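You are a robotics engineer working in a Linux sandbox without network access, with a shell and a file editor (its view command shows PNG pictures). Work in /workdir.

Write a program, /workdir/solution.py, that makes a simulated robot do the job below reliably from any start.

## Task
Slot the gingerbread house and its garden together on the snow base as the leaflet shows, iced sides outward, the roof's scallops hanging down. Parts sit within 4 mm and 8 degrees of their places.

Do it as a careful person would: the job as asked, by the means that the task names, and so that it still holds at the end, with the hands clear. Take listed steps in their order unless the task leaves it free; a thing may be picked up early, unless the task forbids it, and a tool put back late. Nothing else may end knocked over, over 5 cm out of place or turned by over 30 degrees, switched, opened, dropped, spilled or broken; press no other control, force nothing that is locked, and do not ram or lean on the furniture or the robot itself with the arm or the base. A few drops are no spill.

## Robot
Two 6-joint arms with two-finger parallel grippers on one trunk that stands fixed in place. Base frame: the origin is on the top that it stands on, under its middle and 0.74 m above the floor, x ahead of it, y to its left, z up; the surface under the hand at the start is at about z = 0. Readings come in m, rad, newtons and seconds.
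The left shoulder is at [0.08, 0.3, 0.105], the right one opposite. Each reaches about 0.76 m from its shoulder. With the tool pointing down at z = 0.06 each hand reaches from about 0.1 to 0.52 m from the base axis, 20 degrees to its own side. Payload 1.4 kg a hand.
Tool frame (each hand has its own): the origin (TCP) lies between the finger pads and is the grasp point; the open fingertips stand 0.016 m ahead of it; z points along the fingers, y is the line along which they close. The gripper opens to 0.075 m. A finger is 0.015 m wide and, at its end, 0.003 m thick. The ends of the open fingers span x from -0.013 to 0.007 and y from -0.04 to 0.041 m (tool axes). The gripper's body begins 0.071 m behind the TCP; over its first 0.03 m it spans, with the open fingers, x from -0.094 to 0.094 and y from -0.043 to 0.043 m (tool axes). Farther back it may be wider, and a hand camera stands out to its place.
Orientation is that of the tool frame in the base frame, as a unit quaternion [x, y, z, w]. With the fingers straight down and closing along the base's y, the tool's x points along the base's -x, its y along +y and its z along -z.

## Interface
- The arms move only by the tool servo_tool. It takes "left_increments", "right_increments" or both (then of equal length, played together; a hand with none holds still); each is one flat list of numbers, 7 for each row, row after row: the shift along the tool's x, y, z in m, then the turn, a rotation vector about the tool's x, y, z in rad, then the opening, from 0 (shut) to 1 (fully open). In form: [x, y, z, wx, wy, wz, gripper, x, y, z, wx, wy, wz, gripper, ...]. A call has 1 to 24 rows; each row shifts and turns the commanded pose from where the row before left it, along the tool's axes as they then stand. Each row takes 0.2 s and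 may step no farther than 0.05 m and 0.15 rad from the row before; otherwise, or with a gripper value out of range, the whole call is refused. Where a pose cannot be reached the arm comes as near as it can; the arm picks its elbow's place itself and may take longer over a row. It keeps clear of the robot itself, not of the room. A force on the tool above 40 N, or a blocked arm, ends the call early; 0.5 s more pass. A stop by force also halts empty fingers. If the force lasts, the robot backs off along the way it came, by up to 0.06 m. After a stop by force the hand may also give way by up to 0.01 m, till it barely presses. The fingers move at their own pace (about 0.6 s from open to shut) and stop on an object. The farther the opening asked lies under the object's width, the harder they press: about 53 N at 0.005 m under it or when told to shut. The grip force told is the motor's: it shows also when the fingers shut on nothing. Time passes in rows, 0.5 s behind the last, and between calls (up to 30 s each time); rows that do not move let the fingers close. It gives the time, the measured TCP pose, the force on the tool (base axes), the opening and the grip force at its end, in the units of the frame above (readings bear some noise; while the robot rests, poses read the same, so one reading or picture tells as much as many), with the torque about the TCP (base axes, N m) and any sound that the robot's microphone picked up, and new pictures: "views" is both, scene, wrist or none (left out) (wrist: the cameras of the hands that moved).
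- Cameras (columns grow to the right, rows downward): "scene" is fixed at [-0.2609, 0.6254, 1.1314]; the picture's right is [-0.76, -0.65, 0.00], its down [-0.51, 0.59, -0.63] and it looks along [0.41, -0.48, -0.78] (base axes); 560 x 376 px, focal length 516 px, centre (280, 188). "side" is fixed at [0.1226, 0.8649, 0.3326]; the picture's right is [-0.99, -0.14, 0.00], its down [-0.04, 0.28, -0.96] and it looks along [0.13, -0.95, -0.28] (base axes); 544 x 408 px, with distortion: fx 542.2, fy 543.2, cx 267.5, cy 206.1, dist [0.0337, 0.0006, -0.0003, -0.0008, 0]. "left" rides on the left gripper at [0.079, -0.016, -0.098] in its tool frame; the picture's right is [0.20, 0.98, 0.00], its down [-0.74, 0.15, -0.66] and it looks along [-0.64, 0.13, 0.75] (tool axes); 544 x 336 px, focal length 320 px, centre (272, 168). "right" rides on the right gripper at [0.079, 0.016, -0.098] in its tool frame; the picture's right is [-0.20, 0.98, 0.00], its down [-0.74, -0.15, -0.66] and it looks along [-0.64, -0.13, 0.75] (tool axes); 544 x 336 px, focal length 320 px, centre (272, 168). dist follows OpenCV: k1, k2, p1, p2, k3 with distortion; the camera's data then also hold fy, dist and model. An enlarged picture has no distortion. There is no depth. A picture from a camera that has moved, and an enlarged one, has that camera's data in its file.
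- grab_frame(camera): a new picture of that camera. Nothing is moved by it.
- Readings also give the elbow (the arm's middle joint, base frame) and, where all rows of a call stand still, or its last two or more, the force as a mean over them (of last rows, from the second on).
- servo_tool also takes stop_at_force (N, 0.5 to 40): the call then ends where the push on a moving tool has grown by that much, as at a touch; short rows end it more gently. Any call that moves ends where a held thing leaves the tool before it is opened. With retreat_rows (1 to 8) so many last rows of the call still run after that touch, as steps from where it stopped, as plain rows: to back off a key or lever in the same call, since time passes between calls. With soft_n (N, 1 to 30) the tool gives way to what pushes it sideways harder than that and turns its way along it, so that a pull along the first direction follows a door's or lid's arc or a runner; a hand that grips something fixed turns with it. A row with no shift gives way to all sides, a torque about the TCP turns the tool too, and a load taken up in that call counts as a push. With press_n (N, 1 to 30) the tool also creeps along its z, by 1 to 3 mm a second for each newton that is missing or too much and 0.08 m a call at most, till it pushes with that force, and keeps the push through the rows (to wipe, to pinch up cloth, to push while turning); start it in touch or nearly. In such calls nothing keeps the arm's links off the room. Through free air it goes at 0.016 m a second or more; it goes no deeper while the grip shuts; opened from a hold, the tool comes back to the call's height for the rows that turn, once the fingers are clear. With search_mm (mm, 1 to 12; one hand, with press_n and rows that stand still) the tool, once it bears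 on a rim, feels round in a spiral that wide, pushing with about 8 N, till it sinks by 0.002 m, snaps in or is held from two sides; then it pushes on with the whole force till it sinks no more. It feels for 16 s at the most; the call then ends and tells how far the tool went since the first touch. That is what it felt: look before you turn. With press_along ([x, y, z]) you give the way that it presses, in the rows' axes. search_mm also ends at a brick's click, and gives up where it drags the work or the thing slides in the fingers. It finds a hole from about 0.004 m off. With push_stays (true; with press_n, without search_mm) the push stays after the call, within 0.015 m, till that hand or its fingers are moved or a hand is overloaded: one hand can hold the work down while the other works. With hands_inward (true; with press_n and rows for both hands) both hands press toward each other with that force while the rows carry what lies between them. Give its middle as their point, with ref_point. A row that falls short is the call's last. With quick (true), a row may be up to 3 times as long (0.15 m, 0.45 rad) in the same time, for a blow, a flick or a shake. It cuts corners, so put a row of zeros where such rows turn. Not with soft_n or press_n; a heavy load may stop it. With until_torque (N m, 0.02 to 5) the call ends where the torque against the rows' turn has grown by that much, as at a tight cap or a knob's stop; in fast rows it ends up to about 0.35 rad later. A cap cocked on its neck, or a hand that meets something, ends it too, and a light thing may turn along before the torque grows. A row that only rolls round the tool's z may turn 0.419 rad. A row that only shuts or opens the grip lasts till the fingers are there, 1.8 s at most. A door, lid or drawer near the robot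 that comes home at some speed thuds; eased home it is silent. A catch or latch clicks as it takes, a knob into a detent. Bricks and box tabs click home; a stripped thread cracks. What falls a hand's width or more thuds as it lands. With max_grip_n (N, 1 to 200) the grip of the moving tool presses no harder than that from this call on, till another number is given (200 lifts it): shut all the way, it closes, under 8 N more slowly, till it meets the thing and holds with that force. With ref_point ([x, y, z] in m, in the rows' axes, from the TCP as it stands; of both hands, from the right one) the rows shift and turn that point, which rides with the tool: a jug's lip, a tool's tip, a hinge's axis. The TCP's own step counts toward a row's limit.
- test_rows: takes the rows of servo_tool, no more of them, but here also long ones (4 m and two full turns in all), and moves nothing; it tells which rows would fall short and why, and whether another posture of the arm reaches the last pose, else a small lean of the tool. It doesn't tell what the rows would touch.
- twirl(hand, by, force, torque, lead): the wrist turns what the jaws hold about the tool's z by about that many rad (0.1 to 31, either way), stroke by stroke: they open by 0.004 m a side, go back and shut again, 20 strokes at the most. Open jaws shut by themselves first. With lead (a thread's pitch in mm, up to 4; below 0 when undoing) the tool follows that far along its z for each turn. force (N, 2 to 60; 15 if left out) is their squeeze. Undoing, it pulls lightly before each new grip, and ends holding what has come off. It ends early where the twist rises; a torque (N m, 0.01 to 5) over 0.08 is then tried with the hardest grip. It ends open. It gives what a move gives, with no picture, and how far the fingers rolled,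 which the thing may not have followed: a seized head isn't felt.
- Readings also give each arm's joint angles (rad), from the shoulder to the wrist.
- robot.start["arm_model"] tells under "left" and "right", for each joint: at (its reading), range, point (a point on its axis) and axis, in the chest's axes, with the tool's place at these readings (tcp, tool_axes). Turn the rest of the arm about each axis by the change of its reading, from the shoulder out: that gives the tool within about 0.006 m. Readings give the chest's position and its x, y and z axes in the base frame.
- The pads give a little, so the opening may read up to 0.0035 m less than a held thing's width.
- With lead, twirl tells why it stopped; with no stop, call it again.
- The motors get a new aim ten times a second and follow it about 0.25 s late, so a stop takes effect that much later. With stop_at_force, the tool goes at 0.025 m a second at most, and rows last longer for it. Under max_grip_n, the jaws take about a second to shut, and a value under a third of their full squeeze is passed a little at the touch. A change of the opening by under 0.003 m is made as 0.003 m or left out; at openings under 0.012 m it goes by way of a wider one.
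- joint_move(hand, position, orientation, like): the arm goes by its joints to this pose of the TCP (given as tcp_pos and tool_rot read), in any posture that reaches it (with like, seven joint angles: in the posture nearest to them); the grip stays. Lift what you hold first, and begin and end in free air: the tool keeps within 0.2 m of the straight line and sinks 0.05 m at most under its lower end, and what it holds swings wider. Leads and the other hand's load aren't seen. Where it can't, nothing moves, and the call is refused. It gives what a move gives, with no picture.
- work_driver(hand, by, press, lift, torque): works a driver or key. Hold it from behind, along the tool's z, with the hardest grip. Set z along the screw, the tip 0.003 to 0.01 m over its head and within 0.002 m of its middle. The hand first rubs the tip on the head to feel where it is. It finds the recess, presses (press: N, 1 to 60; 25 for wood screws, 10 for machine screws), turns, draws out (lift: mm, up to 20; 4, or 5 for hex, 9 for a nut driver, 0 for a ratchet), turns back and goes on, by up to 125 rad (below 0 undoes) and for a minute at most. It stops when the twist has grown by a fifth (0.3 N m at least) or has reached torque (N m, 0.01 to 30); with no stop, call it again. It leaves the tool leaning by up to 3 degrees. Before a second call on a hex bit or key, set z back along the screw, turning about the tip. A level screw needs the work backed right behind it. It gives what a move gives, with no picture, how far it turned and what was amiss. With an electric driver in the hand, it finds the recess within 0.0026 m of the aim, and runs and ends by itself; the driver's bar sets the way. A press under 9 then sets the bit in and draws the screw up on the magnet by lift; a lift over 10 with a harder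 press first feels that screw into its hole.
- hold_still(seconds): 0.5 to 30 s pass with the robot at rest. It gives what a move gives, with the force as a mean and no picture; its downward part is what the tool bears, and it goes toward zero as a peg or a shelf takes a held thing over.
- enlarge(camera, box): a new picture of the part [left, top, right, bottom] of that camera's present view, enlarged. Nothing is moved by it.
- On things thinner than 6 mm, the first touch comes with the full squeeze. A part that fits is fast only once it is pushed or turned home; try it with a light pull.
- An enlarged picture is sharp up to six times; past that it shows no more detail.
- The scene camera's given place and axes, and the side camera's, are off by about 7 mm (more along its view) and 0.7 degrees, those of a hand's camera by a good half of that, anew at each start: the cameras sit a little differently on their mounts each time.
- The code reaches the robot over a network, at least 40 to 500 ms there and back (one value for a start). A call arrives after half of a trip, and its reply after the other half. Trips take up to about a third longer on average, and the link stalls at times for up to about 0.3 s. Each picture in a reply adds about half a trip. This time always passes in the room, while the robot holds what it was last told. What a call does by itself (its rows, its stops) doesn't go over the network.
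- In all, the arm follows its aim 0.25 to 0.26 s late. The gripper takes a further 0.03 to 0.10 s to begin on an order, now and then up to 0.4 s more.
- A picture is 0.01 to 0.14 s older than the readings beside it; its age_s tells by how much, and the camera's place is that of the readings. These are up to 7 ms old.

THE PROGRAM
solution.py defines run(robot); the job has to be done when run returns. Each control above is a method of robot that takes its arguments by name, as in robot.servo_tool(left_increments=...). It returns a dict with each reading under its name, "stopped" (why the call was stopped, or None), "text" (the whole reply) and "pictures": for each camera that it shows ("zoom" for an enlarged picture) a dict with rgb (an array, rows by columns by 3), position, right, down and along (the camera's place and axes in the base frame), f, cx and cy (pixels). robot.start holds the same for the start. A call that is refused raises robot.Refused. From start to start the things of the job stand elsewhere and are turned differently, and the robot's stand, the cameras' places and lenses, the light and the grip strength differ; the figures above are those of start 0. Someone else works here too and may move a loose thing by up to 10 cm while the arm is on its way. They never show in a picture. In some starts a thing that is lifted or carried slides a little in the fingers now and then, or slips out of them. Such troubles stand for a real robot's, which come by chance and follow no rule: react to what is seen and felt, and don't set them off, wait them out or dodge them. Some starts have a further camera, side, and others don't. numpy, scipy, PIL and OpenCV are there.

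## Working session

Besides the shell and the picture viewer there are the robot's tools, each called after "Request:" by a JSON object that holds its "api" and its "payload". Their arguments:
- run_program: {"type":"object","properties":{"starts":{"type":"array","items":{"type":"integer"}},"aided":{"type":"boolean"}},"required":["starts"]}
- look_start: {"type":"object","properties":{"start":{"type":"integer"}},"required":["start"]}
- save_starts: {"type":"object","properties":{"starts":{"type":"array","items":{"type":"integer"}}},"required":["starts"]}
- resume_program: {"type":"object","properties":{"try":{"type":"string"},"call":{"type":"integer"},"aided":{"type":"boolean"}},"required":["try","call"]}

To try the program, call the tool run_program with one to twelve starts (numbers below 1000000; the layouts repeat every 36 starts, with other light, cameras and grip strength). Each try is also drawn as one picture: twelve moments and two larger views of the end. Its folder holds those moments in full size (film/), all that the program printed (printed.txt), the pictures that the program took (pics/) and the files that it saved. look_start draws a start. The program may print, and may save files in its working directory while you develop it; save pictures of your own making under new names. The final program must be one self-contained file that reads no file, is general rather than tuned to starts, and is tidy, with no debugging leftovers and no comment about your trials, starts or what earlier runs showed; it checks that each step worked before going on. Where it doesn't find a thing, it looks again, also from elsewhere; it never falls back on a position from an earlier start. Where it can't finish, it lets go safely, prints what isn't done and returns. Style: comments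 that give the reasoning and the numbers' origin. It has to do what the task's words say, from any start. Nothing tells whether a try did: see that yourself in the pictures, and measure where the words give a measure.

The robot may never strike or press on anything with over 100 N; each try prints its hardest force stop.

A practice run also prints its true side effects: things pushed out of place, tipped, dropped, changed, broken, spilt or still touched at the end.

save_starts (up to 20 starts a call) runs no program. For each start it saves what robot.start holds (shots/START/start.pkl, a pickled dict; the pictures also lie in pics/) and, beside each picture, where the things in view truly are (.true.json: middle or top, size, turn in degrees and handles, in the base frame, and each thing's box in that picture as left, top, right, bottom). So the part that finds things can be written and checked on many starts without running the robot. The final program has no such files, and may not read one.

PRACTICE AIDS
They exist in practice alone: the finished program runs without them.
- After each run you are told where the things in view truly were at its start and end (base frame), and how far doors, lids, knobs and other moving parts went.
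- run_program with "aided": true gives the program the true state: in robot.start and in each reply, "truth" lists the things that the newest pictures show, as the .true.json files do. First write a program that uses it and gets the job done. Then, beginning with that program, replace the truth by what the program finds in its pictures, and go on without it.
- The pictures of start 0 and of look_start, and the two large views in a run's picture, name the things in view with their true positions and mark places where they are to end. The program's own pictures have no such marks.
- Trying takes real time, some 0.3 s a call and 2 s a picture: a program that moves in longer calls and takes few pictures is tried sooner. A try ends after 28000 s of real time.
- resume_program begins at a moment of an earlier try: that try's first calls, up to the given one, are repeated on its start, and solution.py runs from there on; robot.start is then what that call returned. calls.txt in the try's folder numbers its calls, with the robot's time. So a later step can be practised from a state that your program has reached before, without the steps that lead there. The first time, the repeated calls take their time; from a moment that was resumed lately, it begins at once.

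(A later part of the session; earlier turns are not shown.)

```bash
cd /workdir/dev; cat model.py cell.py
```

```text
from vision import *
#--
# ---------------------------------------------------------------------------------------------------------------
# The kit. Sizes are in mm, measured in enlarged pictures. The kit's frame has z = 0 on the table, x toward the
# leaflet and y to the left. A flat part's frame has its origin in the middle of its foot, z up, the icing toward -x.
# ---------------------------------------------------------------------------------------------------------------
FRONT = np.array([[0, 0, -1.0], [-1, 0, 0], [0, 1, 0]])  # (right, up, out of the iced side) in a part's frame
HOUSE_X, HOUSE_Y, SNOW_Z, SLOT_Z, MAT_Z, RACK_Z = 395, 25, 27, 17, 9, 12
SLOPE, LUG, SHOULDER = 114.8, 62.1, 106.3  # a gable's slope is |u| + v = SLOPE, from the lug up to the shoulder


def at(x, y, z, yaw=0.0):
    return shift(np.array([x, y, z]) / 1000) @ turn(2, np.radians(yaw))


def plate(outline, *piping, colour='icing'):
    shape = Shape().prism([outline], -3.5, 3.5, 'ginger', FRONT)
    for points in piping:
        shape.line(np.array(points, float), 3.9, 2.0, colour, FRONT)
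    return shape.done()


def gable(*piping):
    half = [(40.7, 0), (40.7, 32), (49.3, 32), (49.3, 0), (65, 0), (65, 45.3), (73.6, 54), (68.6, 59), (LUG, SLOPE - LUG),
            (SLOPE - SHOULDER, SHOULDER), (5, SHOULDER), (5, 115.5), (2.5, 118)]
    wave = np.array([(9, 101), (14, 93.5), (20, 90), (25, 82.5), (30.5, 79.5), (35.5, 72), (41, 69), (46.5, 60.5), (52, 57.5)])
    return plate(mirrored(half), wave, wave * (-1, 1), *piping)


def ridge_strip():
    shape = Shape().prism([rect(-75, 75, -18, 18)] + [rect(x - 4.5, x + 4.5, -5.8, 5.8) for x in (-52, 52)], 0, 8, 'ginger')
    for x in (-31, 31):
        shape.prism([circle(x, 0, 12.3, 16), circle(x, 0, 9.7, 16)], 8, 14, 'icing')
    return shape.prism([rect(-13.5, 13.5, -13.5, 13.5), rect(-10.7, 10.7, -10.7, 10.7)], 8, 14, 'icing').done()


def snow_base():
    slots = [(x, HOUSE_Y + side * y, a, b) for side in (-1, 1)
             for x, y, a, b in ((HOUSE_X, 45, 70.8, 4.25), (288, 72, 4.25, 10.8), (238, 60, 4.25, 30.8), (302, 26, 5.75, 5.75))]
    holes = [circle(x, y, a) if a == b else rect(x - a, x + a, y - b, y + b) for x, y, a, b in slots]
    shape = Shape().prism([rect(220, 480, -85, 135)] + holes, MAT_Z, SNOW_Z, 'snow', inside='hollow')
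    for x, y, a, b in slots:
        shape.face(np.c_[rect(x - a, x + a, y - b, y + b), np.full(4, SLOT_Z)], 'hollow')
        rim = rect(x - a - 2.5, x + a + 2.5, y - b - 2.5, y + b + 2.5)
        shape.line(np.vstack([rim, rim[:1]]), SNOW_Z + 0.1, 1.5, 'rim')
    for k in range(5):
        shape.patch(circle(236 + 21 * k, HOUSE_Y - 4 * (-1) ** k, 8, 16), SNOW_Z + 0.1, 'dot')
    return shape.done()


# Racks: middle, half length, half length of the slot.
RACKS = ([(x, 250, 84, 76.7) for x in (240, 310, 390, 465)] + [(x, -200, 84, 76.7) for x in (400, 475)]
         + [(320, y, 38, 11.8) for y in (-155, -240)] + [(240, y, 38, 31.7) for y in (-155, -245)])


def board():
    shape = Shape().box(210, 490, -395, 445, 0, 8, 'wood').box(214, 486, -391, 441, 8, MAT_Z, 'mat')
    for x, y, length, slot in RACKS:
        hole = rect(x - 4.3, x + 4.3, y - slot, y + slot)
        shape.prism([rect(x - 12, x + 12, y - length, y + length), hole], MAT_Z, 21, 'wood')
        shape.face(np.c_[hole, np.full(4, RACK_Z)], 'wood')
    shape.prism([rect(367, 473, -359, -331)] + [circle(x, -345, 5.75) for x in (385, 455)], MAT_Z, 27, 'wood')
    for x in (260, 340):
        shape.box(x - 5, x + 5, 367, 417, MAT_Z, 19, 'wood')
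    return shape.done()


SHAPES = dict(
    wall=plate(mirrored([(70, 0), (70, 70), (58.3, 70), (56.3, 68), (56.3, 40), (47.7, 40), (47.7, 68), (45.7, 70)]),
               *[[(u + d, 26), (u + d, 50)] for u in (-22, 22) for d in (-11, 0, 11)],
               *[[(u - 11, v), (u + 11, v)] for u in (-22, 22) for v in (26, 38, 50)]),
    door=gable(np.vstack([[(16, 2)], circle(0, 36.4, 16, 9, 0, np.pi), [(-16, 2)]])),
    window=gable(circle(0, 50.5, 16, 17, 0, 2 * np.pi), [(-16, 50.5), (16, 50.5)], [(0, 34.5), (0, 66.5)]),
    roof=plate(rect(-75, 75, 0, 66), *[circle(u, 63.2 - 13.5 * row, 9.2, 5, np.pi, 2 * np.pi) for row in range(4)
                                       for u in np.arange(-54 - 9 * (row % 2), 64, 18)]),
    tree=plate(mirrored([(10, 0), (10, 17), (27, 17), (12, 37), (21, 37), (7, 55), (13.5, 55), (0, 76)]),
               [(0, 69), (-7, 58), (7, 49), (-14, 40), (12, 30), (-19, 20)], colour='green'),
    man=plate(mirrored([(10, 0), (10, 12), (16, 13), (18, 19), (11, 31), (11, 37), (22, 36), (25, 41), (22, 46), (5.5, 49),
                        *circle(0, 59, 10, 6, -0.9, np.pi / 2).round(2)]), [(-19, 36), (-19, 44)], [(19, 36), (19, 44)]),
    fence=plate(mirrored([(30, 0), (30, 30), (24, 36), (18, 30), (12, 36), (6, 30), (0, 36)]),
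                *[[(u, 14), (u, 32)] for u in range(-24, 25, 12)]),
    ridge=ridge_strip(),
    stick=Shape().lathe([(5, 0), (5, 56), (3, 60)], 'icing').done(),
    gumdrop=Shape().lathe([(9, 0), (9, 12), (7, 18), (3.5, 21)], 'red').done(),
    chimney=Shape().box(-10, 10, -10, 10, 0, 33, 'cocoa').box(-10, 10, -10, 10, 33, 36, 'icing').done(),
    base=snow_base(), board=board())

RACKED = [('wall', at(240, 250, RACK_Z)), ('wall', at(310, 250, RACK_Z)), ('roof', at(390, 250, RACK_Z)),
          ('roof', at(465, 250, RACK_Z)), ('door', at(400, -200, RACK_Z)), ('window', at(475, -200, RACK_Z)),
          ('tree', at(320, -155, RACK_Z)), ('man', at(320, -240, RACK_Z)), ('fence', at(240, -155, RACK_Z)),
          ('fence', at(240, -245, RACK_Z)), ('ridge', at(300, 392, 19)), ('stick', at(385, -345, RACK_Z)),
          ('stick', at(455, -345, RACK_Z))]


def camera_mount(hand):
    """The hand camera's pose in the tool's frame, from the robot's data sheet."""
    s = SIDE[hand]
    axes = np.array([(0.2 * s, 0.98, 0), (-0.74, 0.15 * s, -0.66), (-0.64, 0.13 * s, 0.75)]).T
    return pose(Rot.from_matrix(axes).as_matrix(), (0.079, -0.016 * s, -0.098))


# A finger is a wedge, fitted to its outline in the hand camera. Rows: z, x from, x to, y from, y to (tool's frame).
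FINGER = np.array([(-54, -78, 6.5, 3.2, 25.3), (-45, -61.4, 6.5, 2.9, 21.1), (-30, -45, 6.6, 1.8, 14.5), (-16, -32.1, 6.8, 0.8, 8.2),
                   (-4, -21, 6.6, 0, 5.6), (6, -11.9, 6.8, -0.3, 3.7), (14, -4, 6.6, -0.3, 2.3), (16, -3.5, 5.3, 0.3, 1.9)])


def finger(side):
    rings = [np.array([(x1, y0, z), (x1, y1, z), (x0, min(y0 + 3, y1), z), (x0, y0, z)])[::side] * (1, side, 1)
             for z, x0, x1, y0, y1 in FINGER]
    return Shape().loft(rings, 'finger', -1).box(-97, 7, *sorted((side * 3.2, side * 26)), -70, -54, 'unknown', False).done()


FINGERS = {side: finger(side) for side in (1, -1)}

# What the arms must keep off: table, back wall, right wall, its foam panel, the cabinet, and the room that the leaflet
# may take (it leans back by 23 degrees or more and stands up to 50 mm to either side).
ROOM = (Shape().box(-200, 900, -700, 900, -100, 0, 'table').box(725, 900, -700, 900, 0, 900, 'table')
        .box(-200, 900, -700, -545, 0, 900, 'table').box(290, 900, 580, 900, 0, 205, 'table')
        .prism([[(515, 0), (760, 0), (760, 290), (638, 290)]], -310, 240, 'paper', np.array([[1, 0, 0], [0, 0, -1], [0, 1, 0]])).done())
# The camera pole, in the robot's frame.
POLE = (Shape().box(-45, 45, -45, 45, 0, 70, 'unknown')
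        .prism([[(-25, 0), (25, 0), (-42, 500), (-92, 500)]], -25, 25, 'unknown', np.array([[1, 0, 0], [0, 0, -1], [0, 1, 0]])).done())
from plan import *
#--
# ---------------------------------------------------------------------------------------------------------------
# The work cell: where everything is, how that is seen, and how the arms get about.
# ---------------------------------------------------------------------------------------------------------------
FIXED_CAMERA_DOUBT = [0.006, 0.006, 0.012, 0.01, 0.01, 0.01]  # the data sheet's 7 mm and 0.7 degrees
HAND_CAMERA_DOUBT = [0.003, 0.003, 0.007, 0.005, 0.005, 0.005]


class Cell:
    def __init__(self, robot):
        self.robot = robot
        self.arms = {hand: Arm(robot, hand) for hand in SIDE}
        self.kit = [Thing(kind, SHAPES[kind]) for kind in ('base', 'board')]
        self.parts = [Thing(kind, SHAPES[kind], T) for kind, T in RACKED]
        self.stand = Thing('stand', POLE, rough=True)
        self.cameras = {}

    def other(self, arm):
        return next(a for a in self.arms.values() if a is not arm)

    def scenery(self):
        """All that a camera may see, with the arms and what they hold where they are now."""
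        things = self.kit + self.parts + [self.stand]
        for arm in self.arms.values():
            arm.body.T, arm.body.shape = arm.tool(), gripper_shape(arm.opening)
            frames = arm.frames(arm.q)
            things += [arm.body] + [Thing('link', shape, frames[k], rough=True) for k, shape in LINK_SHAPES.items()]
            if arm.held:
                arm.held.T = arm.body.T @ arm.seat
        return things

    def obstacles(self, arm, *spared):
        self.scenery()
        other = self.other(arm)
        return (self.kit + [part for part in self.parts if part is not arm.held and part not in spared]
                + [self.stand, Thing('room', ROOM), Thing('arm', Balls(*other.balls(other.q, other.opening)))])

    def locate(self, pictures):
        """Finds the robot's place in the kit's frame with the fixed cameras: the model's colours are tried at a grid
        of places and turns, and the best of them are refined by their edges."""
        pictures = {name: pictures[name] for name in ('scene', 'side') if name in pictures}
        x, y, yaw = (a.ravel() for a in np.meshgrid(*[np.arange(-0.2, 0.201, 0.0125)] * 2, np.radians(np.arange(-20, 21, 4))))
        middle = np.array([0.35, 0.025, 0])
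        places = shift(middle + np.c_[x, y, 0 * x]) @ turn(2, yaw) @ shift(-middle)
        view = View(pictures['scene'], Thing('camera', None, camera_pose(pictures['scene'])))
        caster = Caster(view, self.kit + self.parts)
        pixels = np.stack(np.meshgrid(*(np.arange(-20.0, n + 20, 3) for n in view.size)), -1).reshape(-1, 2)
        faces, depth = caster.cast(pixels)
        chosen = np.random.default_rng(0).permutation(np.nonzero(faces >= 0)[0])[:600]
        points = view.T[:3, 3] + view.rays(pixels[chosen]) * depth[chosen, None]
        model = Probes.emphasise(caster.colours[faces[chosen]])
        model -= model.mean(0)
        scores = []
        for chunk in np.array_split(places, 12):
            seen = Probes.emphasise(view.sample(view.project(move(chunk, points))[0], 2.0))
            seen -= seen.mean(1, keepdims=True)
            scores.append((seen * model).sum((1, 2)) / np.sqrt((seen ** 2).sum((1, 2)) + 1))
        scores, results = np.concatenate(scores), []
        for _ in range(4):
            best = scores.argmax()
            scores[np.hypot(x - x[best], y - y[best]) < 0.03] = -np.inf
            self.stand_at(inv(places[best]))
            cameras = {name: Thing(name, None, self.stand.T @ camera_pose(picture)) for name, picture in pictures.items()}
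            ties = [Tie(self.stand, None, self.stand.T, [0.012, 0.012, 0.0005, 0.0005, 0.0005, 0.035], self.stand.T @ shift(middle))]
            ties += [Tie(cameras[name], self.stand, camera_pose(picture), FIXED_CAMERA_DOUBT) for name, picture in pictures.items()]
            things = self.scenery()
            fit = Fit([(View(picture, cameras[name]), things) for name, picture in pictures.items()],
                      [self.stand, *cameras.values()], ties).run()
            results.append((fit.support()[1], self.stand.T, cameras))
            if results[-1][0] > 0.5:
                break
        support, T, self.cameras = max(results, key=lambda result: result[0])
        self.stand_at(T)
        return support

    def stand_at(self, T):
        self.stand.T = T
        for arm in self.arms.values():
            arm.stand = T

    def picture(self, hand, points=None):
        """A hand camera's picture, enlarged (four times at most) to hold just these points."""
        arm = self.arms[hand]
        whole = View(arm.lens, arm.body, arm.eye)
        if points is not None:
            px = whole.project(points)[0]
            size = whole.size * np.clip(((np.ptp(px, axis=0) + 24) / whole.size).max(), 0.25, 1)
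            corner = np.clip((px.min(0) + px.max(0) - size) / 2, 0, whole.size - size)
            if size[0] < 0.85 * whole.size[0]:
                box = [int(v) for v in (*corner, *(corner + size))]
                return View(self.robot.enlarge(camera=hand, box=box)['pictures']['zoom'], arm.body, arm.eye)
        return View(self.robot.grab_frame(camera=hand)['pictures'][hand], arm.body, arm.eye)

    def fit(self, views, ties=(), slip=0.002, touching=None):
        """Fits the tools, what they hold and the things in `ties` to the views. A held part may have slid by `slip`
        between the pads. An arm that is `touching` something bends, so nothing is learnt about it then."""
        things, ties = self.scenery(), list(ties)
        arms = [arm for arm in self.arms.values() if arm.held or any(view.mount is arm.body for view in views)]
        for arm in arms:
            ties.append(Tie(arm.body, None, arm.body.T, arm.doubt()[0] + (arm is touching) * 16 * arm.SCATTER))
            if arm.held:
                ties.append(Tie(arm.held, arm.body, arm.seat, [slip, 0.0006, slip, 0.015, 20 * slip, 0.015], inv(arm.seat)))
        fit = Fit([(view, things) for view in views], [tie.thing for tie in ties], ties).run()
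        for arm in arms:
            if arm.held and fit.support(arm.held)[1] > 0.4:
                arm.seat = inv(arm.body.T) @ arm.held.T
            if arm is not touching and any(view.mount is arm.body and fit.support(view=view)[1] > 0.45 for view in views):
                arm.learn(arm.body.T, fit.spread(arm.body))
        return fit

    def find_eye(self, arm, pictures):
        """Finds how the hand camera sits on its mount from the outline of the open fingers."""
        camera = Thing('camera', None, camera_mount(arm.hand))
        fingers = [Thing('finger', shape, shift(0, side * arm.opening / 2, 0)) for side, shape in FINGERS.items()]
        fit = Fit([(View(picture, camera), fingers) for picture in pictures], [camera], [Tie(camera, None, camera.T, HAND_CAMERA_DOUBT)])
        arm.eye = fit.run().free[0].T
        return fit

    def travel(self, arm, goal, margin=0.012):
        """Takes the arm to these joint angles on a free way. It slows at corners, which it would cut otherwise."""
        load = move(arm.seat, SKINS[arm.held.name]) if arm.held else None
        way = route(arm, goal, self.obstacles(arm), load, margin)
        if way is None:
            raise Stopped('no free way')
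        path = []
        for a, b in zip(way, way[1:]):
            share = np.linspace(0, np.pi, int(span(a, b) / 0.02) + 4)[1:]
            path.append(a + np.outer((1 - np.cos(share)) / 2, b - a))
        arm.follow(np.vstack(path))

    def vantages(self, arm, points, facing, blockers=(), distance=(0.2, 0.42), things=None):
        """Joint angles from which the hand camera sees the points, the best first. `facing`: the side to see them from.
        `blockers`: sets of balls where the other arm is going to be."""
        random, count = np.random.default_rng(0), 6000
        target = points.mean(0)
        toward = random.standard_normal((count, 3)) * 0.7 + facing
        toward /= np.linalg.norm(toward, axis=1)[:, None]
        far = random.uniform(*distance, count)
        right = np.cross(toward, random.standard_normal((count, 3)))
        right /= np.linalg.norm(right, axis=1)[:, None]
        cameras = shift(target + toward * far[:, None])
        cameras[:, :3, :3] = np.stack([right, np.cross(right, toward), -toward], -1)
        # The fingers fill the picture's lower half, so the target goes into the upper one.
        q = arm.joints(cameras @ turn(0, -0.24) @ inv(arm.eye))
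        cost = 3 * (1 - toward @ facing / np.linalg.norm(facing)) + 3 * far + 0.7 * span(q, arm.q)
        order = np.argsort(np.where((slack(q) > 0.12) & (toward[:, 2] > 0.1), cost, np.inf))[:(slack(q) > 0.12).sum()][:400]
        things = (self.obstacles(arm) if things is None else things) + [Thing('arm', balls) for balls in blockers]
        order = order[clearance(arm, q[order], arm.opening, things, most=0.03) > 0.025]
        # Rays end a little short of the points, which lie on things.
        rays = cameras[order, None, :3, 3] - points
        length = np.linalg.norm(rays, axis=2, keepdims=True)
        steps = np.r_[0.012:0.1:0.004, 0.1:0.3:0.012][:, None]
        along = points[:, None] + (rays / length)[:, :, None] * np.minimum(steps, length[..., None] - 0.02)
        hidden = (gaps(along, np.zeros(1), things, most=0.003) < 0.002).mean(1) if len(order) else 0
        return q[order[np.argsort(cost[order] + 4 * hidden)]]

    def watch(self, arm, *args, **options):
        for q in self.vantages(arm, *args, **options)[:4]:
            try:
                return self.travel(arm, q, 0.02)
            except Stopped as reason:
                if str(reason) != 'no free way':
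                    raise
        raise Stopped('no view')

    def wake(self):
        """Lifts the hands clear, then looks about from several sides to learn the hand cameras and the arms."""
        if self.locate(self.robot.start['pictures']) < 0.4:
            raise Stopped('the kit is not in sight')
        for hand, arm in self.arms.items():
            pictures = [self.robot.start['pictures'][hand]]
            raised = inverse_kinematics(hand, shift(0, 0, 0.028) @ arm.measured)
            # The wrist can't point straight down much higher than this, so the hand tips outward as it rises on.
            tipped = inverse_kinematics(hand, shift(-0.02, 0, 0.1) @ about(arm.measured[:3, 3], turn(1, -0.45)) @ arm.measured)
            for q in (raised, tipped):
                arm.follow(np.linspace(arm.q, q, 8)[1:])
                pictures.append(self.robot.grab_frame(camera=hand)['pictures'][hand])
            self.find_eye(arm, pictures)
            self.fit([View(pictures[-1], arm.body, arm.eye)])
```

```bash
cd /workdir/dev; cat shape.py vision.py
```

```text
from kin import *
#--
# Colours (sRGB, as seen in good light) by which the two sides of an edge are told apart.
COLOURS = dict(ginger=(165, 88, 45), icing=(240, 228, 215), snow=(245, 232, 220), rim=(165, 185, 200), dot=(135, 85, 75),
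               wood=(215, 165, 105), mat=(130, 150, 175), table=(180, 160, 145), red=(185, 30, 35), cocoa=(85, 40, 28),
               green=(85, 140, 45), hollow=(150, 135, 125), finger=(62, 54, 52), paper=(225, 200, 185), unknown=(0, 0, 0))
MATERIALS = list(COLOURS)
LOG_COLOUR = np.log(np.array([COLOURS[m] for m in MATERIALS]) + 12.0)
UNKNOWN = MATERIALS.index('unknown')


def rect(x0, x1, y0, y1):
    return np.array([(x0, y0), (x1, y0), (x1, y1), (x0, y1)], float)


def circle(x, y, r, n=12, a0=0.0, a1=None):
    a = a0 + np.arange(n) * 2 * np.pi / n if a1 is None else np.linspace(a0, a1, n)
    return np.c_[x + r * np.cos(a), y + r * np.sin(a)]


def mirrored(half):
    """An outline from its right half, which runs from the foot to the top."""
    half = np.array(half, float)
    return np.vstack([half, [(-x, y) for x, y in half[::-1] if x > 0]])


def area(loop):
    return 0.5 * np.sum(loop[:, 0] * np.roll(loop[:, 1], -1) - loop[:, 1] * np.roll(loop[:, 0], -1))


def outside(loop, points):
    """The distance of points from an outline; below zero inside it."""
    side = np.roll(loop, -1, 0) - loop
    x, y = points[:, :1] - loop[:, 0], points[:, 1:] - loop[:, 1]
    share = np.clip((x * side[:, 0] + y * side[:, 1]) / (side ** 2).sum(1), 0, 1)
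    crossings = ((y < 0) != (y < side[:, 1])) & ((x * side[:, 1] < y * side[:, 0]) == (side[:, 1] > 0))
    return np.hypot(x - share * side[:, 0], y - share * side[:, 1]).min(1) * (1 - 2 * (crossings.sum(1) % 2))


def trapezoids(loops):
    """Cuts an outline with holes into convex four-sided pieces, counter-clockwise."""
    a = np.vstack(loops)
    b = np.vstack([np.roll(loop, -1, 0) for loop in loops])
    levels = np.unique(np.round(a[:, 1], 6))
    spans = {}
    for y0, y1 in zip(levels, levels[1:]):
        mid = (y0 + y1) / 2
        cut = np.nonzero((a[:, 1] < mid) != (b[:, 1] < mid))[0]
        cut = cut[np.argsort(a[cut, 0] + (mid - a[cut, 1]) / (b[cut, 1] - a[cut, 1]) * (b[cut, 0] - a[cut, 0]))]
        for pair in zip(cut[::2], cut[1::2]):
            runs = spans.setdefault(pair, [])
            if runs and runs[-1][1] == y0:
                runs[-1][1] = y1
            else:
                runs.append([y0, y1])

    def at(k, y):
        return a[k, 0] + (y - a[k, 1]) / (b[k, 1] - a[k, 1]) * (b[k, 0] - a[k, 0]), y
    return [np.array([at(i, y0), at(j, y0), at(j, y1), at(i, y1)]) for (i, j), runs in spans.items() for y0, y1 in runs]


class Shape:
    """Convex faces (for rays), edges (for fitting) and solids (for distances). Built in mm, kept in m."""

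    def __init__(self):
        self.quads, self.materials, self.edges, self.sides, self.smooth, self.solids = [], [], [], [], [], []

    def face(self, corners, material):
        self.quads.append(np.array(corners, float) / 1000)
        self.materials.append(MATERIALS.index(material))

    def edge(self, a, b, n1, n2, smooth=False):
        """An edge between faces with normals n1, n2. A smooth one shows only where it is the outline."""
        self.edges.append(np.array([a, b], float) / 1000)
        self.sides.append([n1, n2])
        self.smooth.append(smooth)

    def prism(self, loops, z0, z1, material, frame=np.eye(3), inside=None, edges=True):
        """The outline loops[0] less the holes loops[1:], from z0 to z1 along the frame's third axis."""
        loops = [np.array(loop, float) for loop in loops]
        loops = [loop if (area(loop) > 0) == (k == 0) else loop[::-1] for k, loop in enumerate(loops)]
        self.solids.append((loops[0] / 1000, z0 / 1000, z1 / 1000, frame))

        def lift(points, z):
            return np.c_[points, np.full(len(points), z)] @ frame.T
        for piece in trapezoids(loops):
            self.face(lift(piece, z1), material)
            self.face(lift(piece[::-1], z0), material)
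        for k, loop in enumerate(loops):
            low, high = lift(loop, z0), lift(loop, z1)
            out = np.cross(np.roll(low, -1, 0) - low, frame[:, 2])
            out /= np.linalg.norm(out, axis=1)[:, None]
            for i in range(len(loop)):
                j = (i + 1) % len(loop)
                self.face([low[i], low[j], high[j], high[i]], inside if k and inside else material)
                if edges:
                    self.edge(high[i], high[j], frame[:, 2], out[i])
                    self.edge(low[i], low[j], -frame[:, 2], out[i])
                    self.edge(low[j], high[j], out[i], out[j], out[i] @ out[j] > 0.8)
        return self

    def box(self, x0, x1, y0, y1, z0, z1, material, edges=True):
        return self.prism([rect(x0, x1, y0, y1)], z0, z1, material, edges=edges)

    def loft(self, rings, material, crease=0.6):
        """A body through counter-clockwise rings that go up along z. Faces whose normals' product is over `crease` blend."""
        n = len(rings[0])
        normals = [np.tile((0.0, 0.0, -1.0), (n, 1))]
        for low, high in zip(rings, rings[1:]):
            out = np.cross(np.roll(low + high, -1, 0) - low - high, high - low)
            normals.append(out / np.linalg.norm(out, axis=1)[:, None])
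        normals.append(-normals[0])
        for k, ring in enumerate(rings):
            for i in range(n):
                j = (i + 1) % n
                if k or crease > -1:
                    self.edge(ring[i], ring[j], normals[k][i], normals[k + 1][i], normals[k][i] @ normals[k + 1][i] > crease)
                if k:
                    self.face([rings[k - 1][i], rings[k - 1][j], ring[j], ring[i]], material)
                    self.edge(rings[k - 1][j], ring[j], normals[k][i], normals[k][j], True)
        for ring in (rings[0][::-1], rings[-1]):
            for i in range(0, n, 2):
                self.face([ring.mean(0), ring[i], ring[i + 1], ring[(i + 2) % n]], material)
        return self

    def lathe(self, profile, material, n=16):
        """A round body about z from (radius, z) pairs that go upward."""
        self.solids.append((circle(0, 0, max(r for r, z in profile) / 1000, 12), 0, profile[-1][1] / 1000, np.eye(3)))
        return self.loft([np.c_[circle(0, 0, r, n), np.full(n, z)] for r, z in profile], material)

    def patch(self, loop, z, material, frame=np.eye(3)):
        """A flat mark on a face."""
        corners = np.c_[loop, np.full(len(loop), z)] @ frame.T
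        for piece in trapezoids([loop]):
            self.face(np.c_[piece, np.full(4, z)] @ frame.T, material)
        for a, b in zip(corners, np.roll(corners, -1, 0)):
            self.edge(a, b, frame[:, 2], frame[:, 2])
        return self

    def line(self, points, z, width, material, frame=np.eye(3), edges=True):
        """A piped or printed line on a face; it is fitted along its middle."""
        points = np.c_[points, np.full(len(points), z)] @ frame.T
            side = np.cross(frame[:, 2], b - a)
            side *= width / 2 / np.linalg.norm(side)
            self.face([a - side, b - side, b + side, a + side], material)
            if edges:
                self.edge(a, b, frame[:, 2], frame[:, 2])
        return self

    def done(self):
        self.quads, self.materials = np.array(self.quads), np.array(self.materials)
        self.edges, self.sides = np.reshape(self.edges, (-1, 2, 3)), np.reshape(self.sides, (-1, 2, 3))
        self.smooth = np.array(self.smooth, bool)
        normals = np.cross(self.quads[:, 2] - self.quads[:, 0], self.quads[:, 3] - self.quads[:, 1])
        self.normals = normals / np.maximum(np.linalg.norm(normals, axis=1), 1e-15)[:, None]
        self.corners = np.unique(self.quads.reshape(-1, 3).round(5), axis=0)
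        self.low, self.high = self.corners.min(0), self.corners.max(0)
        self.middle = (self.low + self.high) / 2
        return self

    def skin(self, spacing=0.007):
        """Points all over the surface, the corners among them."""
        grid = np.stack(np.meshgrid(*(np.linspace(a, b, int((b - a) / spacing) + 2) for a, b in zip(self.low, self.high))), -1)
        grid = grid.reshape(-1, 3)
        points = np.vstack([self.edges[:, 0], self.edges.mean(1), grid[self.distance(grid, 0.001) < 1e-5]])
        return points[np.unique(np.floor(points / spacing + 0.5), axis=0, return_index=True)[1]]

    def distance(self, points, within):
        """How far the points lie outside the solids; exact up to `within`, which may differ from point to point."""
        result = np.full(len(points), np.inf)
        for loop, z0, z1, frame in self.solids:
            p = points @ frame
            near = (np.maximum(np.r_[loop.min(0), z0] - p, p - np.r_[loop.max(0), z1]).max(1) < within).nonzero()[0]
            flat = np.maximum(outside(loop, p[near, :2]), 0)
            result[near] = np.minimum(result[near], np.hypot(flat, np.maximum(np.maximum(z0 - p[near, 2], p[near, 2] - z1), 0)))
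        return result
from shape import *
#--
class Thing:
    """A shape at a pose in the kit's frame. A rough thing only hides others; its edges are not fitted."""

    def __init__(self, name, shape, T=None, rough=False):
        self.name, self.shape, self.rough = name, shape, rough
        self.T = np.eye(4) if T is None else T


class View:
    """A picture. Its camera sits at `eye` on the thing `mount`."""

    def __init__(self, picture, mount, eye=np.eye(4)):
        self.mount, self.eye, self.rgb = mount, eye, picture['rgb']
        self.f, self.c = picture['f'], np.array([picture['cx'], picture['cy']]) - 0.5
        self.size = np.array(self.rgb.shape[1::-1])
        if picture.get('dist') is not None:
            lens = np.array([[self.f, 0, self.c[0]], [0, picture.get('fy', self.f), self.c[1]], [0, 0, 1]])
            self.rgb = cv2.undistort(self.rgb, lens, np.array(picture['dist']), None, lens * [[1] * 3, [1, self.f / lens[1, 1], 1], [1] * 3])
        self.log = np.log(self.rgb.astype(np.float32) + 12)

    @property
    def T(self):
        return self.mount.T @ self.eye

    def project(self, points):
        p = move(inv(self.T), points)
        return p[..., :2] / np.maximum(p[..., 2:], 1e-4) * self.f + self.c, p[..., 2]

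    def rays(self, pixels):
        d = np.concatenate([(pixels - self.c) / self.f, np.ones_like(pixels[..., :1])], -1)
        return d @ self.T[:3, :3].T

    def sample(self, pixels, blur=0.0):
        image = cv2.GaussianBlur(self.log, (0, 0), blur) if blur else self.log
        return cv2.remap(image, pixels.astype(np.float32), None, cv2.INTER_LINEAR, borderMode=cv2.BORDER_REPLICATE)


def camera_pose(picture):
    return pose(Rot.from_matrix(np.array([picture['right'], picture['down'], picture['along']]).T).as_matrix(),
                picture['position'])


class Caster:
    """Tells for any pixels of a view which thing is seen there, how far off and in about what colour."""

    def __init__(self, view, things):
        self.view = view
        eye = inv(view.T)
        quads, colours, owners, unknown = [], [], [], []
        for k, thing in enumerate(things):
            shape = thing.shape
            up = shape.normals @ thing.T[2, :3]
            quads.append(move(eye @ thing.T, shape.quads))
            # The light comes from above: upright faces get about 0.7 of the brightness of level ones.
            colours.append(LOG_COLOUR[shape.materials] + np.log(0.7 + 0.3 * np.maximum(up, 0.5 * up))[:, None])
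            owners.append(np.full(len(up), k))
            unknown.append(shape.materials == UNKNOWN)
        q = np.concatenate(quads)
        normal = np.cross(q[:, 2] - q[:, 0], q[:, 3] - q[:, 1])
        offset = np.einsum('ij,ij->i', normal, q[:, 0])
        ahead = q[..., 2] > 1e-3
        px = q[..., :2] / np.maximum(q[..., 2:], 1e-3) * view.f + view.c
        low = np.where(ahead.all(1)[:, None], px.min(1), -1e9)
        high = np.where(ahead.all(1)[:, None], px.max(1), 1e9)
        keep = (offset < -1e-14) & ahead.any(1) & (high > -20).all(1) & (low < view.size + 20).all(1)
        q, self.low, self.high = q[keep], low[keep], high[keep]
        self.planes = np.concatenate([np.cross(np.roll(q, -1, 1), q), (normal[keep] / offset[keep, None])[:, None]], 1)
        self.colours = np.vstack([np.concatenate(colours)[keep], LOG_COLOUR[MATERIALS.index('table')]])
        self.owners = np.append(np.concatenate(owners)[keep], -1)
        self.unknown = np.append(np.concatenate(unknown)[keep], False)

    def cast(self, pixels):
        """Face (-1 for none) and depth for each pixel. Pixels are taken tile by tile, with the faces near the tile."""
        flat = pixels.reshape(-1, 2)
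        rays = np.c_[(flat - self.view.c) / self.view.f, np.ones(len(flat))]
        face, depth = np.full(len(flat), -1), np.full(len(flat), 9.0)
        tile = (np.floor(flat / 40) @ (1, 1000)).astype(int)
        order = np.argsort(tile, kind='stable')
        for group in np.split(order, np.nonzero(np.diff(tile[order]))[0] + 1) if len(flat) else []:
            near = np.nonzero((self.high >= flat[group].min(0)).all(1) & (self.low <= flat[group].max(0)).all(1))[0]
            if len(near):
                d = (self.planes[near].reshape(-1, 3) @ rays[group].T).reshape(len(near), 5, -1)
                nearness = np.where(d[:, :4].min(1) >= -1e-13, d[:, 4], 0)
                best, value = nearness.argmax(0), nearness.max(0)
                face[group] = np.where(value > 0, near[best], -1)
                depth[group] = 1 / np.maximum(value, 1 / 9)
        return face.reshape(pixels.shape[:-1]), depth.reshape(pixels.shape[:-1])

    def render(self, step=1):
        grid = np.stack(np.meshgrid(*(np.arange(n // step) * step + (step - 1) / 2 for n in self.view.size)), -1)
        return self.cast(grid)[0]


class Probes:
    """Points on the visible edges. Across each, the colours that the model predicts are slid along the picture's;
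    `score` holds how well they agree at each offset. Comparing logarithms less their mean drops light and colour cast."""
    STEP, HALF = 0.5, 7

    def __init__(self, view, things, reach, scale=1.0, dense=(), most=500):
        self.view, self.scale = view, scale
        caster = Caster(view, things)
        points, along, owner = self.edge_points(view, things, scale, dense)
        px, z = view.project(points)
        keep = (z > 0.02) & (px > 4 * scale).all(1) & (px < view.size - 1 - 4 * scale).all(1)
        points, along, owner, px, z = points[keep], along[keep], owner[keep], px[keep], z[keep]
        tangent = view.project(points + 1e-4 * along)[0] - px
        normal = tangent[:, ::-1] * (1, -1) / np.maximum(np.linalg.norm(tangent, axis=1), 1e-12)[:, None]
        depth = caster.cast(px[:, None] + normal[:, None] * np.array([-0.02, 0.02])[:, None])[1]
        seen = np.nonzero(depth.min(1) > z - 0.0012)[0]
        special = np.isin(owner[seen], [k for k, thing in enumerate(things) if thing in dense])
        seen = np.concatenate([part[np.linspace(0, len(part) - 1, min(most, len(part))).astype(int)]
                               for part in (seen[special], seen[~special])])
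        points, owner, px, normal = points[seen], owner[seen], px[seen], normal[seen]

        fine = (np.arange(-2 * self.HALF - 5, 2 * self.HALF + 5) + 0.5) * self.STEP * scale / 2
        faces = caster.cast(px[:, None] + normal[:, None] * fine[:, None])[0]
        blur = np.exp(-0.5 * ((fine - np.arange(-self.HALF, self.HALF + 1)[:, None] * self.STEP * scale) / (0.75 * scale)) ** 2)
        template = np.log((blur / blur.sum(1)[:, None]) @ np.exp(caster.colours[faces]))
        template = self.emphasise(template - template.mean(1, keepdims=True))
        strength = np.sqrt((template ** 2).sum(2).mean(1))
        keep = (strength > 0.03) & ~caster.unknown[faces].any(1)
        self.owner, self.px, self.normal = owner[keep], px[keep], normal[keep]
        template, strength = template[keep], strength[keep]
        self.things = things
        self.local = points[keep]
        for k in np.unique(self.owner):
            self.local[self.owner == k] = move(inv(things[k].T), self.local[self.owner == k])

        self.count = int(np.ceil(reach / (self.STEP * scale)))
        self.offsets = np.arange(-self.count, self.count + 1) * self.STEP * scale
        self.score = np.zeros((len(self.px), len(self.offsets)))
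        if len(self.px):
            s = np.arange(-self.count - self.HALF, self.count + self.HALF + 1) * self.STEP * scale
            line = self.px[:, None] + self.normal[:, None] * s[:, None]
            aside = self.normal[:, None, ::-1] * (1, -1) * scale
            seen = sum(view.sample(line + k * aside, 0.5 * scale if scale > 1 else 0) for k in (-1, 0, 1)) / 3
            window = np.lib.stride_tricks.sliding_window_view(self.emphasise(seen), 2 * self.HALF + 1, axis=1)
            window = window - window.mean(3, keepdims=True)
            match = np.einsum('ndcw,nwc->nd', window, template) / window.shape[3] / strength[:, None]
            # An edge far fainter than the model's, or than the grain, counts for little.
            floor = 0.02 + 0.2 * strength[:, None]
            self.score = np.maximum(match / np.sqrt((window ** 2).sum(2).mean(2) + floor ** 2), 0)

    @staticmethod
    def emphasise(log_rgb):
        """Shade changes brightness more than hue, so brightness gets half the weight."""
        return log_rgb - 0.5 * log_rgb.mean(-1, keepdims=True)

    @staticmethod
    def edge_points(view, things, scale, dense):
        points, along, owner = [np.zeros((0, 3))], [np.zeros((0, 3))], [np.zeros(0, int)]
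        for k, thing in enumerate(things):
            shape = thing.shape
            if thing.rough or not len(shape.edges):
                continue
            sight = move(inv(thing.T), view.T[:3, 3]) - shape.edges.mean(1)
            distance = np.linalg.norm(sight, axis=1)
            facing = np.einsum('esk,ek->es', shape.sides, sight) / distance[:, None]
            flat = np.einsum('ek,ek->e', shape.sides[:, 0], shape.sides[:, 1]) > 0.999
            shown = np.where(shape.smooth, facing.prod(1) < 0, facing.max(1) > np.where(flat, 0.25, 0.01))
            a, d = shape.edges[shown, 0], np.diff(shape.edges[shown], axis=1)[:, 0]
            length = np.linalg.norm(np.cross(d, sight[shown]), axis=1) / distance[shown] ** 2 * view.f
            n = np.where(length > 2 * scale, np.ceil(length / ((3 if thing in dense else 6) * scale)), 0).astype(int)
            edge = np.repeat(np.arange(len(n)), n)
            share = (np.arange(n.sum()) - np.repeat(np.cumsum(n) - n, n) + 0.5) / n[edge]
            points.append(move(thing.T, a[edge] + share[:, None] * d[edge]))
            along.append(d[edge] / np.linalg.norm(d[edge], axis=1)[:, None] @ thing.T[:3, :3].T)
            owner.append(np.full(len(edge), k))
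        return np.concatenate(points), np.concatenate(along), np.concatenate(owner)

    def linearise(self, free):
        """Where the points now lie along their lines, and how that changes with a small move of each free thing."""
        world = np.empty_like(self.local)
        for k in np.unique(self.owner):
            world[self.owner == k] = move(self.things[k].T, self.local[self.owner == k])
        view = self.view
        px, z = view.project(world)
        gradient = np.c_[self.normal * view.f, -np.einsum('ij,ij->i', self.normal, px - view.c)] / z[:, None]
        gradient = gradient @ view.T[:3, :3].T
        J = np.zeros((len(px), 6 * len(free)))
        for k, thing in enumerate(free):
            rows = np.ones(len(px), bool) if thing is view.mount else \
                self.owner == (self.things.index(thing) if thing in self.things else -1)
            g = gradient[rows] @ thing.T[:3, :3] * (-1 if thing is view.mount else 1)
            J[rows, 6 * k:6 * k + 6] = np.c_[g, np.cross(move(inv(thing.T), world[rows]), g)]
        return np.einsum('ij,ij->i', self.normal, px - self.px), J

    def peaks(self, at, spread):
        """For each point the best match near `at`: its offset and its score."""
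        s = self.score
        is_peak = np.zeros(s.shape, bool)
        is_peak[:, 1:-1] = (s[:, 1:-1] >= s[:, :-2]) & (s[:, 1:-1] > s[:, 2:])
        merit = is_peak * s ** 4 / (1 + ((self.offsets - at[:, None]) / spread) ** 2)
        best = np.clip(merit.argmax(1), 1, s.shape[1] - 2)
        rows = np.arange(len(s))
        a, b, c = s[rows, best - 1], s[rows, best], s[rows, best + 1]
        shift = np.clip(0.5 * (a - c) / np.minimum(a - 2 * b + c, -1e-9), -0.5, 0.5)
        return self.offsets[best] + shift * self.STEP * self.scale, b * is_peak[rows, best]


class Tie:
    """What is known beforehand: `thing` lies at T in the frame of `base` (None: the kit's), give or take
    `spread` (m and rad, along and about the axes of the frame `about`, given in the thing's own)."""

    def __init__(self, thing, base, T, spread, about=np.eye(4)):
        self.thing, self.base, self.T, self.about = thing, base, T, about
        self.weight = np.diag(1 / np.array(spread)) if np.ndim(spread) == 1 else np.linalg.inv(np.linalg.cholesky(spread))

    def linearise(self, free):
        expected = (self.T if self.base is None else self.base.T @ self.T) @ self.about
        frame = self.thing.T @ self.about
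        J = np.zeros((6, 6 * len(free)))
        for k, thing in enumerate(free):
            if thing is self.thing or thing is self.base:
                J[:, 6 * k:6 * k + 6] = adjoint(inv(frame) @ thing.T) * (1 if thing is self.thing else -1)
        return self.weight @ twist(inv(expected) @ frame), self.weight @ J


class Fit:
    """Moves the free things and cameras till the model's edges lie on the pictures' edges.
    `scenes` pairs each view with the things that it may show."""

    def __init__(self, scenes, free, ties):
        self.scenes, self.free, self.ties = scenes, free, ties
        self.random = np.random.default_rng(0)
        self.probes, self.covariance = [], None

    def prior(self):
        terms = [tie.linearise(self.free) for tie in self.ties]
        return np.concatenate([t[0] for t in terms]), np.vstack([t[1] for t in terms])

    def step(self, change):
        for k, thing in enumerate(self.free):
            thing.T = thing.T @ screw(change[6 * k:6 * k + 6])

    def probe(self, reaches):
        self.probes = [Probes(view, things, max(reach, 5), max(1.0, reach / 12), self.free)
                       for (view, things), reach in zip(self.scenes, reaches)]

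    def search(self, rounds=5, tries=600):
        """Draws poses from the prior and narrows in on those whose edges score best, to get past false minima."""
        r, P = self.prior()
        covariance = np.linalg.inv(P.T @ P)
        lines = [(p, *p.linearise(self.free)) for p in self.probes if len(p.px)]
        mean = np.zeros(len(covariance))
        best = mean
        for k in range(rounds):
            draws = mean + self.random.standard_normal((tries, len(mean))) @ np.linalg.cholesky(covariance).T
            draws[0] = best
            total = -1.5 * ((r + draws @ P.T) ** 2).sum(1)
            for p, at, J in lines:
                width = max(1, 2 * (rounds - k) - 1)
                table = cv2.blur(cv2.dilate(p.score ** 4, np.ones((1, width))), (width, 1))
                index = np.clip(np.rint((at + draws @ J.T) / (p.STEP * p.scale)).astype(int) + p.count, 0, 2 * p.count)
                total += table[np.arange(len(at)), index].sum(1)
            elite = draws[np.argsort(-total)[:tries // 15]]
            best, mean = elite[0], elite.mean(0)
            covariance = 0.15 * covariance + np.cov(elite.T)
        self.step(best)

    def descend(self, spreads):
        for spread in spreads:
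            r, P = self.prior()
            H, g = P.T @ P, P.T @ r
            for p in self.probes:
                if len(p.px):
                    at, J = p.linearise(self.free)
                    found, score = p.peaks(at, spread * p.scale)
                    # Neighbouring points share their errors, so each counts as good to a whole pixel only.
                    w = score ** 4 / (1 + ((found - at) / (spread * p.scale)) ** 2) ** 2 / p.scale ** 2
                    H += J.T @ (J * w[:, None])
                    g += J.T @ (w * (at - found))
            self.covariance = np.linalg.inv(H)
            self.step(-self.covariance @ g)

    def run(self):
        """Goes from coarse to fine, beginning with as many pixels as the ties leave the edges free to be off."""
        self.probe(np.zeros(len(self.scenes)))
        P = self.prior()[1]
        covariance = np.linalg.inv(P.T @ P)
        slopes = [p.linearise(self.free)[1] for p in self.probes]
        reaches = np.array([np.percentile(np.sqrt(np.sum(J @ covariance * J, 1)), 90) if len(J) else 0 for J in slopes])
        reaches = np.minimum(2.5 * reaches, 60)
        while reaches.max() > 6:
            self.probe(reaches)
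            self.search()
            self.descend((2.5, 2, 1.5, 1.2))
            reaches /= 2.5
            if reaches.max() <= 6:
                self.probe(reaches)
        self.descend((2, 1.5, 1, 0.8, 0.7, 0.7))
        return self

    def support(self, thing=None, view=None):
        """How many points on the thing (None: on all that is not free) are in sight, and what share lies on an edge."""
        good = []
        for p in self.probes:
            if len(p.px) and view in (None, p.view):
                at = p.linearise([])[0]
                found, score = p.peaks(at, 1.0)
                mine = np.array([t is thing if thing else t not in self.free for t in p.things])[p.owner]
                good.append(((score > 0.65) & (np.abs(found - at) < 1.2))[mine])
        good = np.concatenate(good) if good else np.zeros(0)
        return len(good), float(good.mean()) if len(good) else 0.0

    def spread(self, thing, base=None):
        """The covariance of a thing's pose, or of its pose as seen from `base`."""
        J = Tie(thing, base, np.eye(4), np.ones(6)).linearise(self.free)[1]
        return J @ self.covariance @ J.T
```

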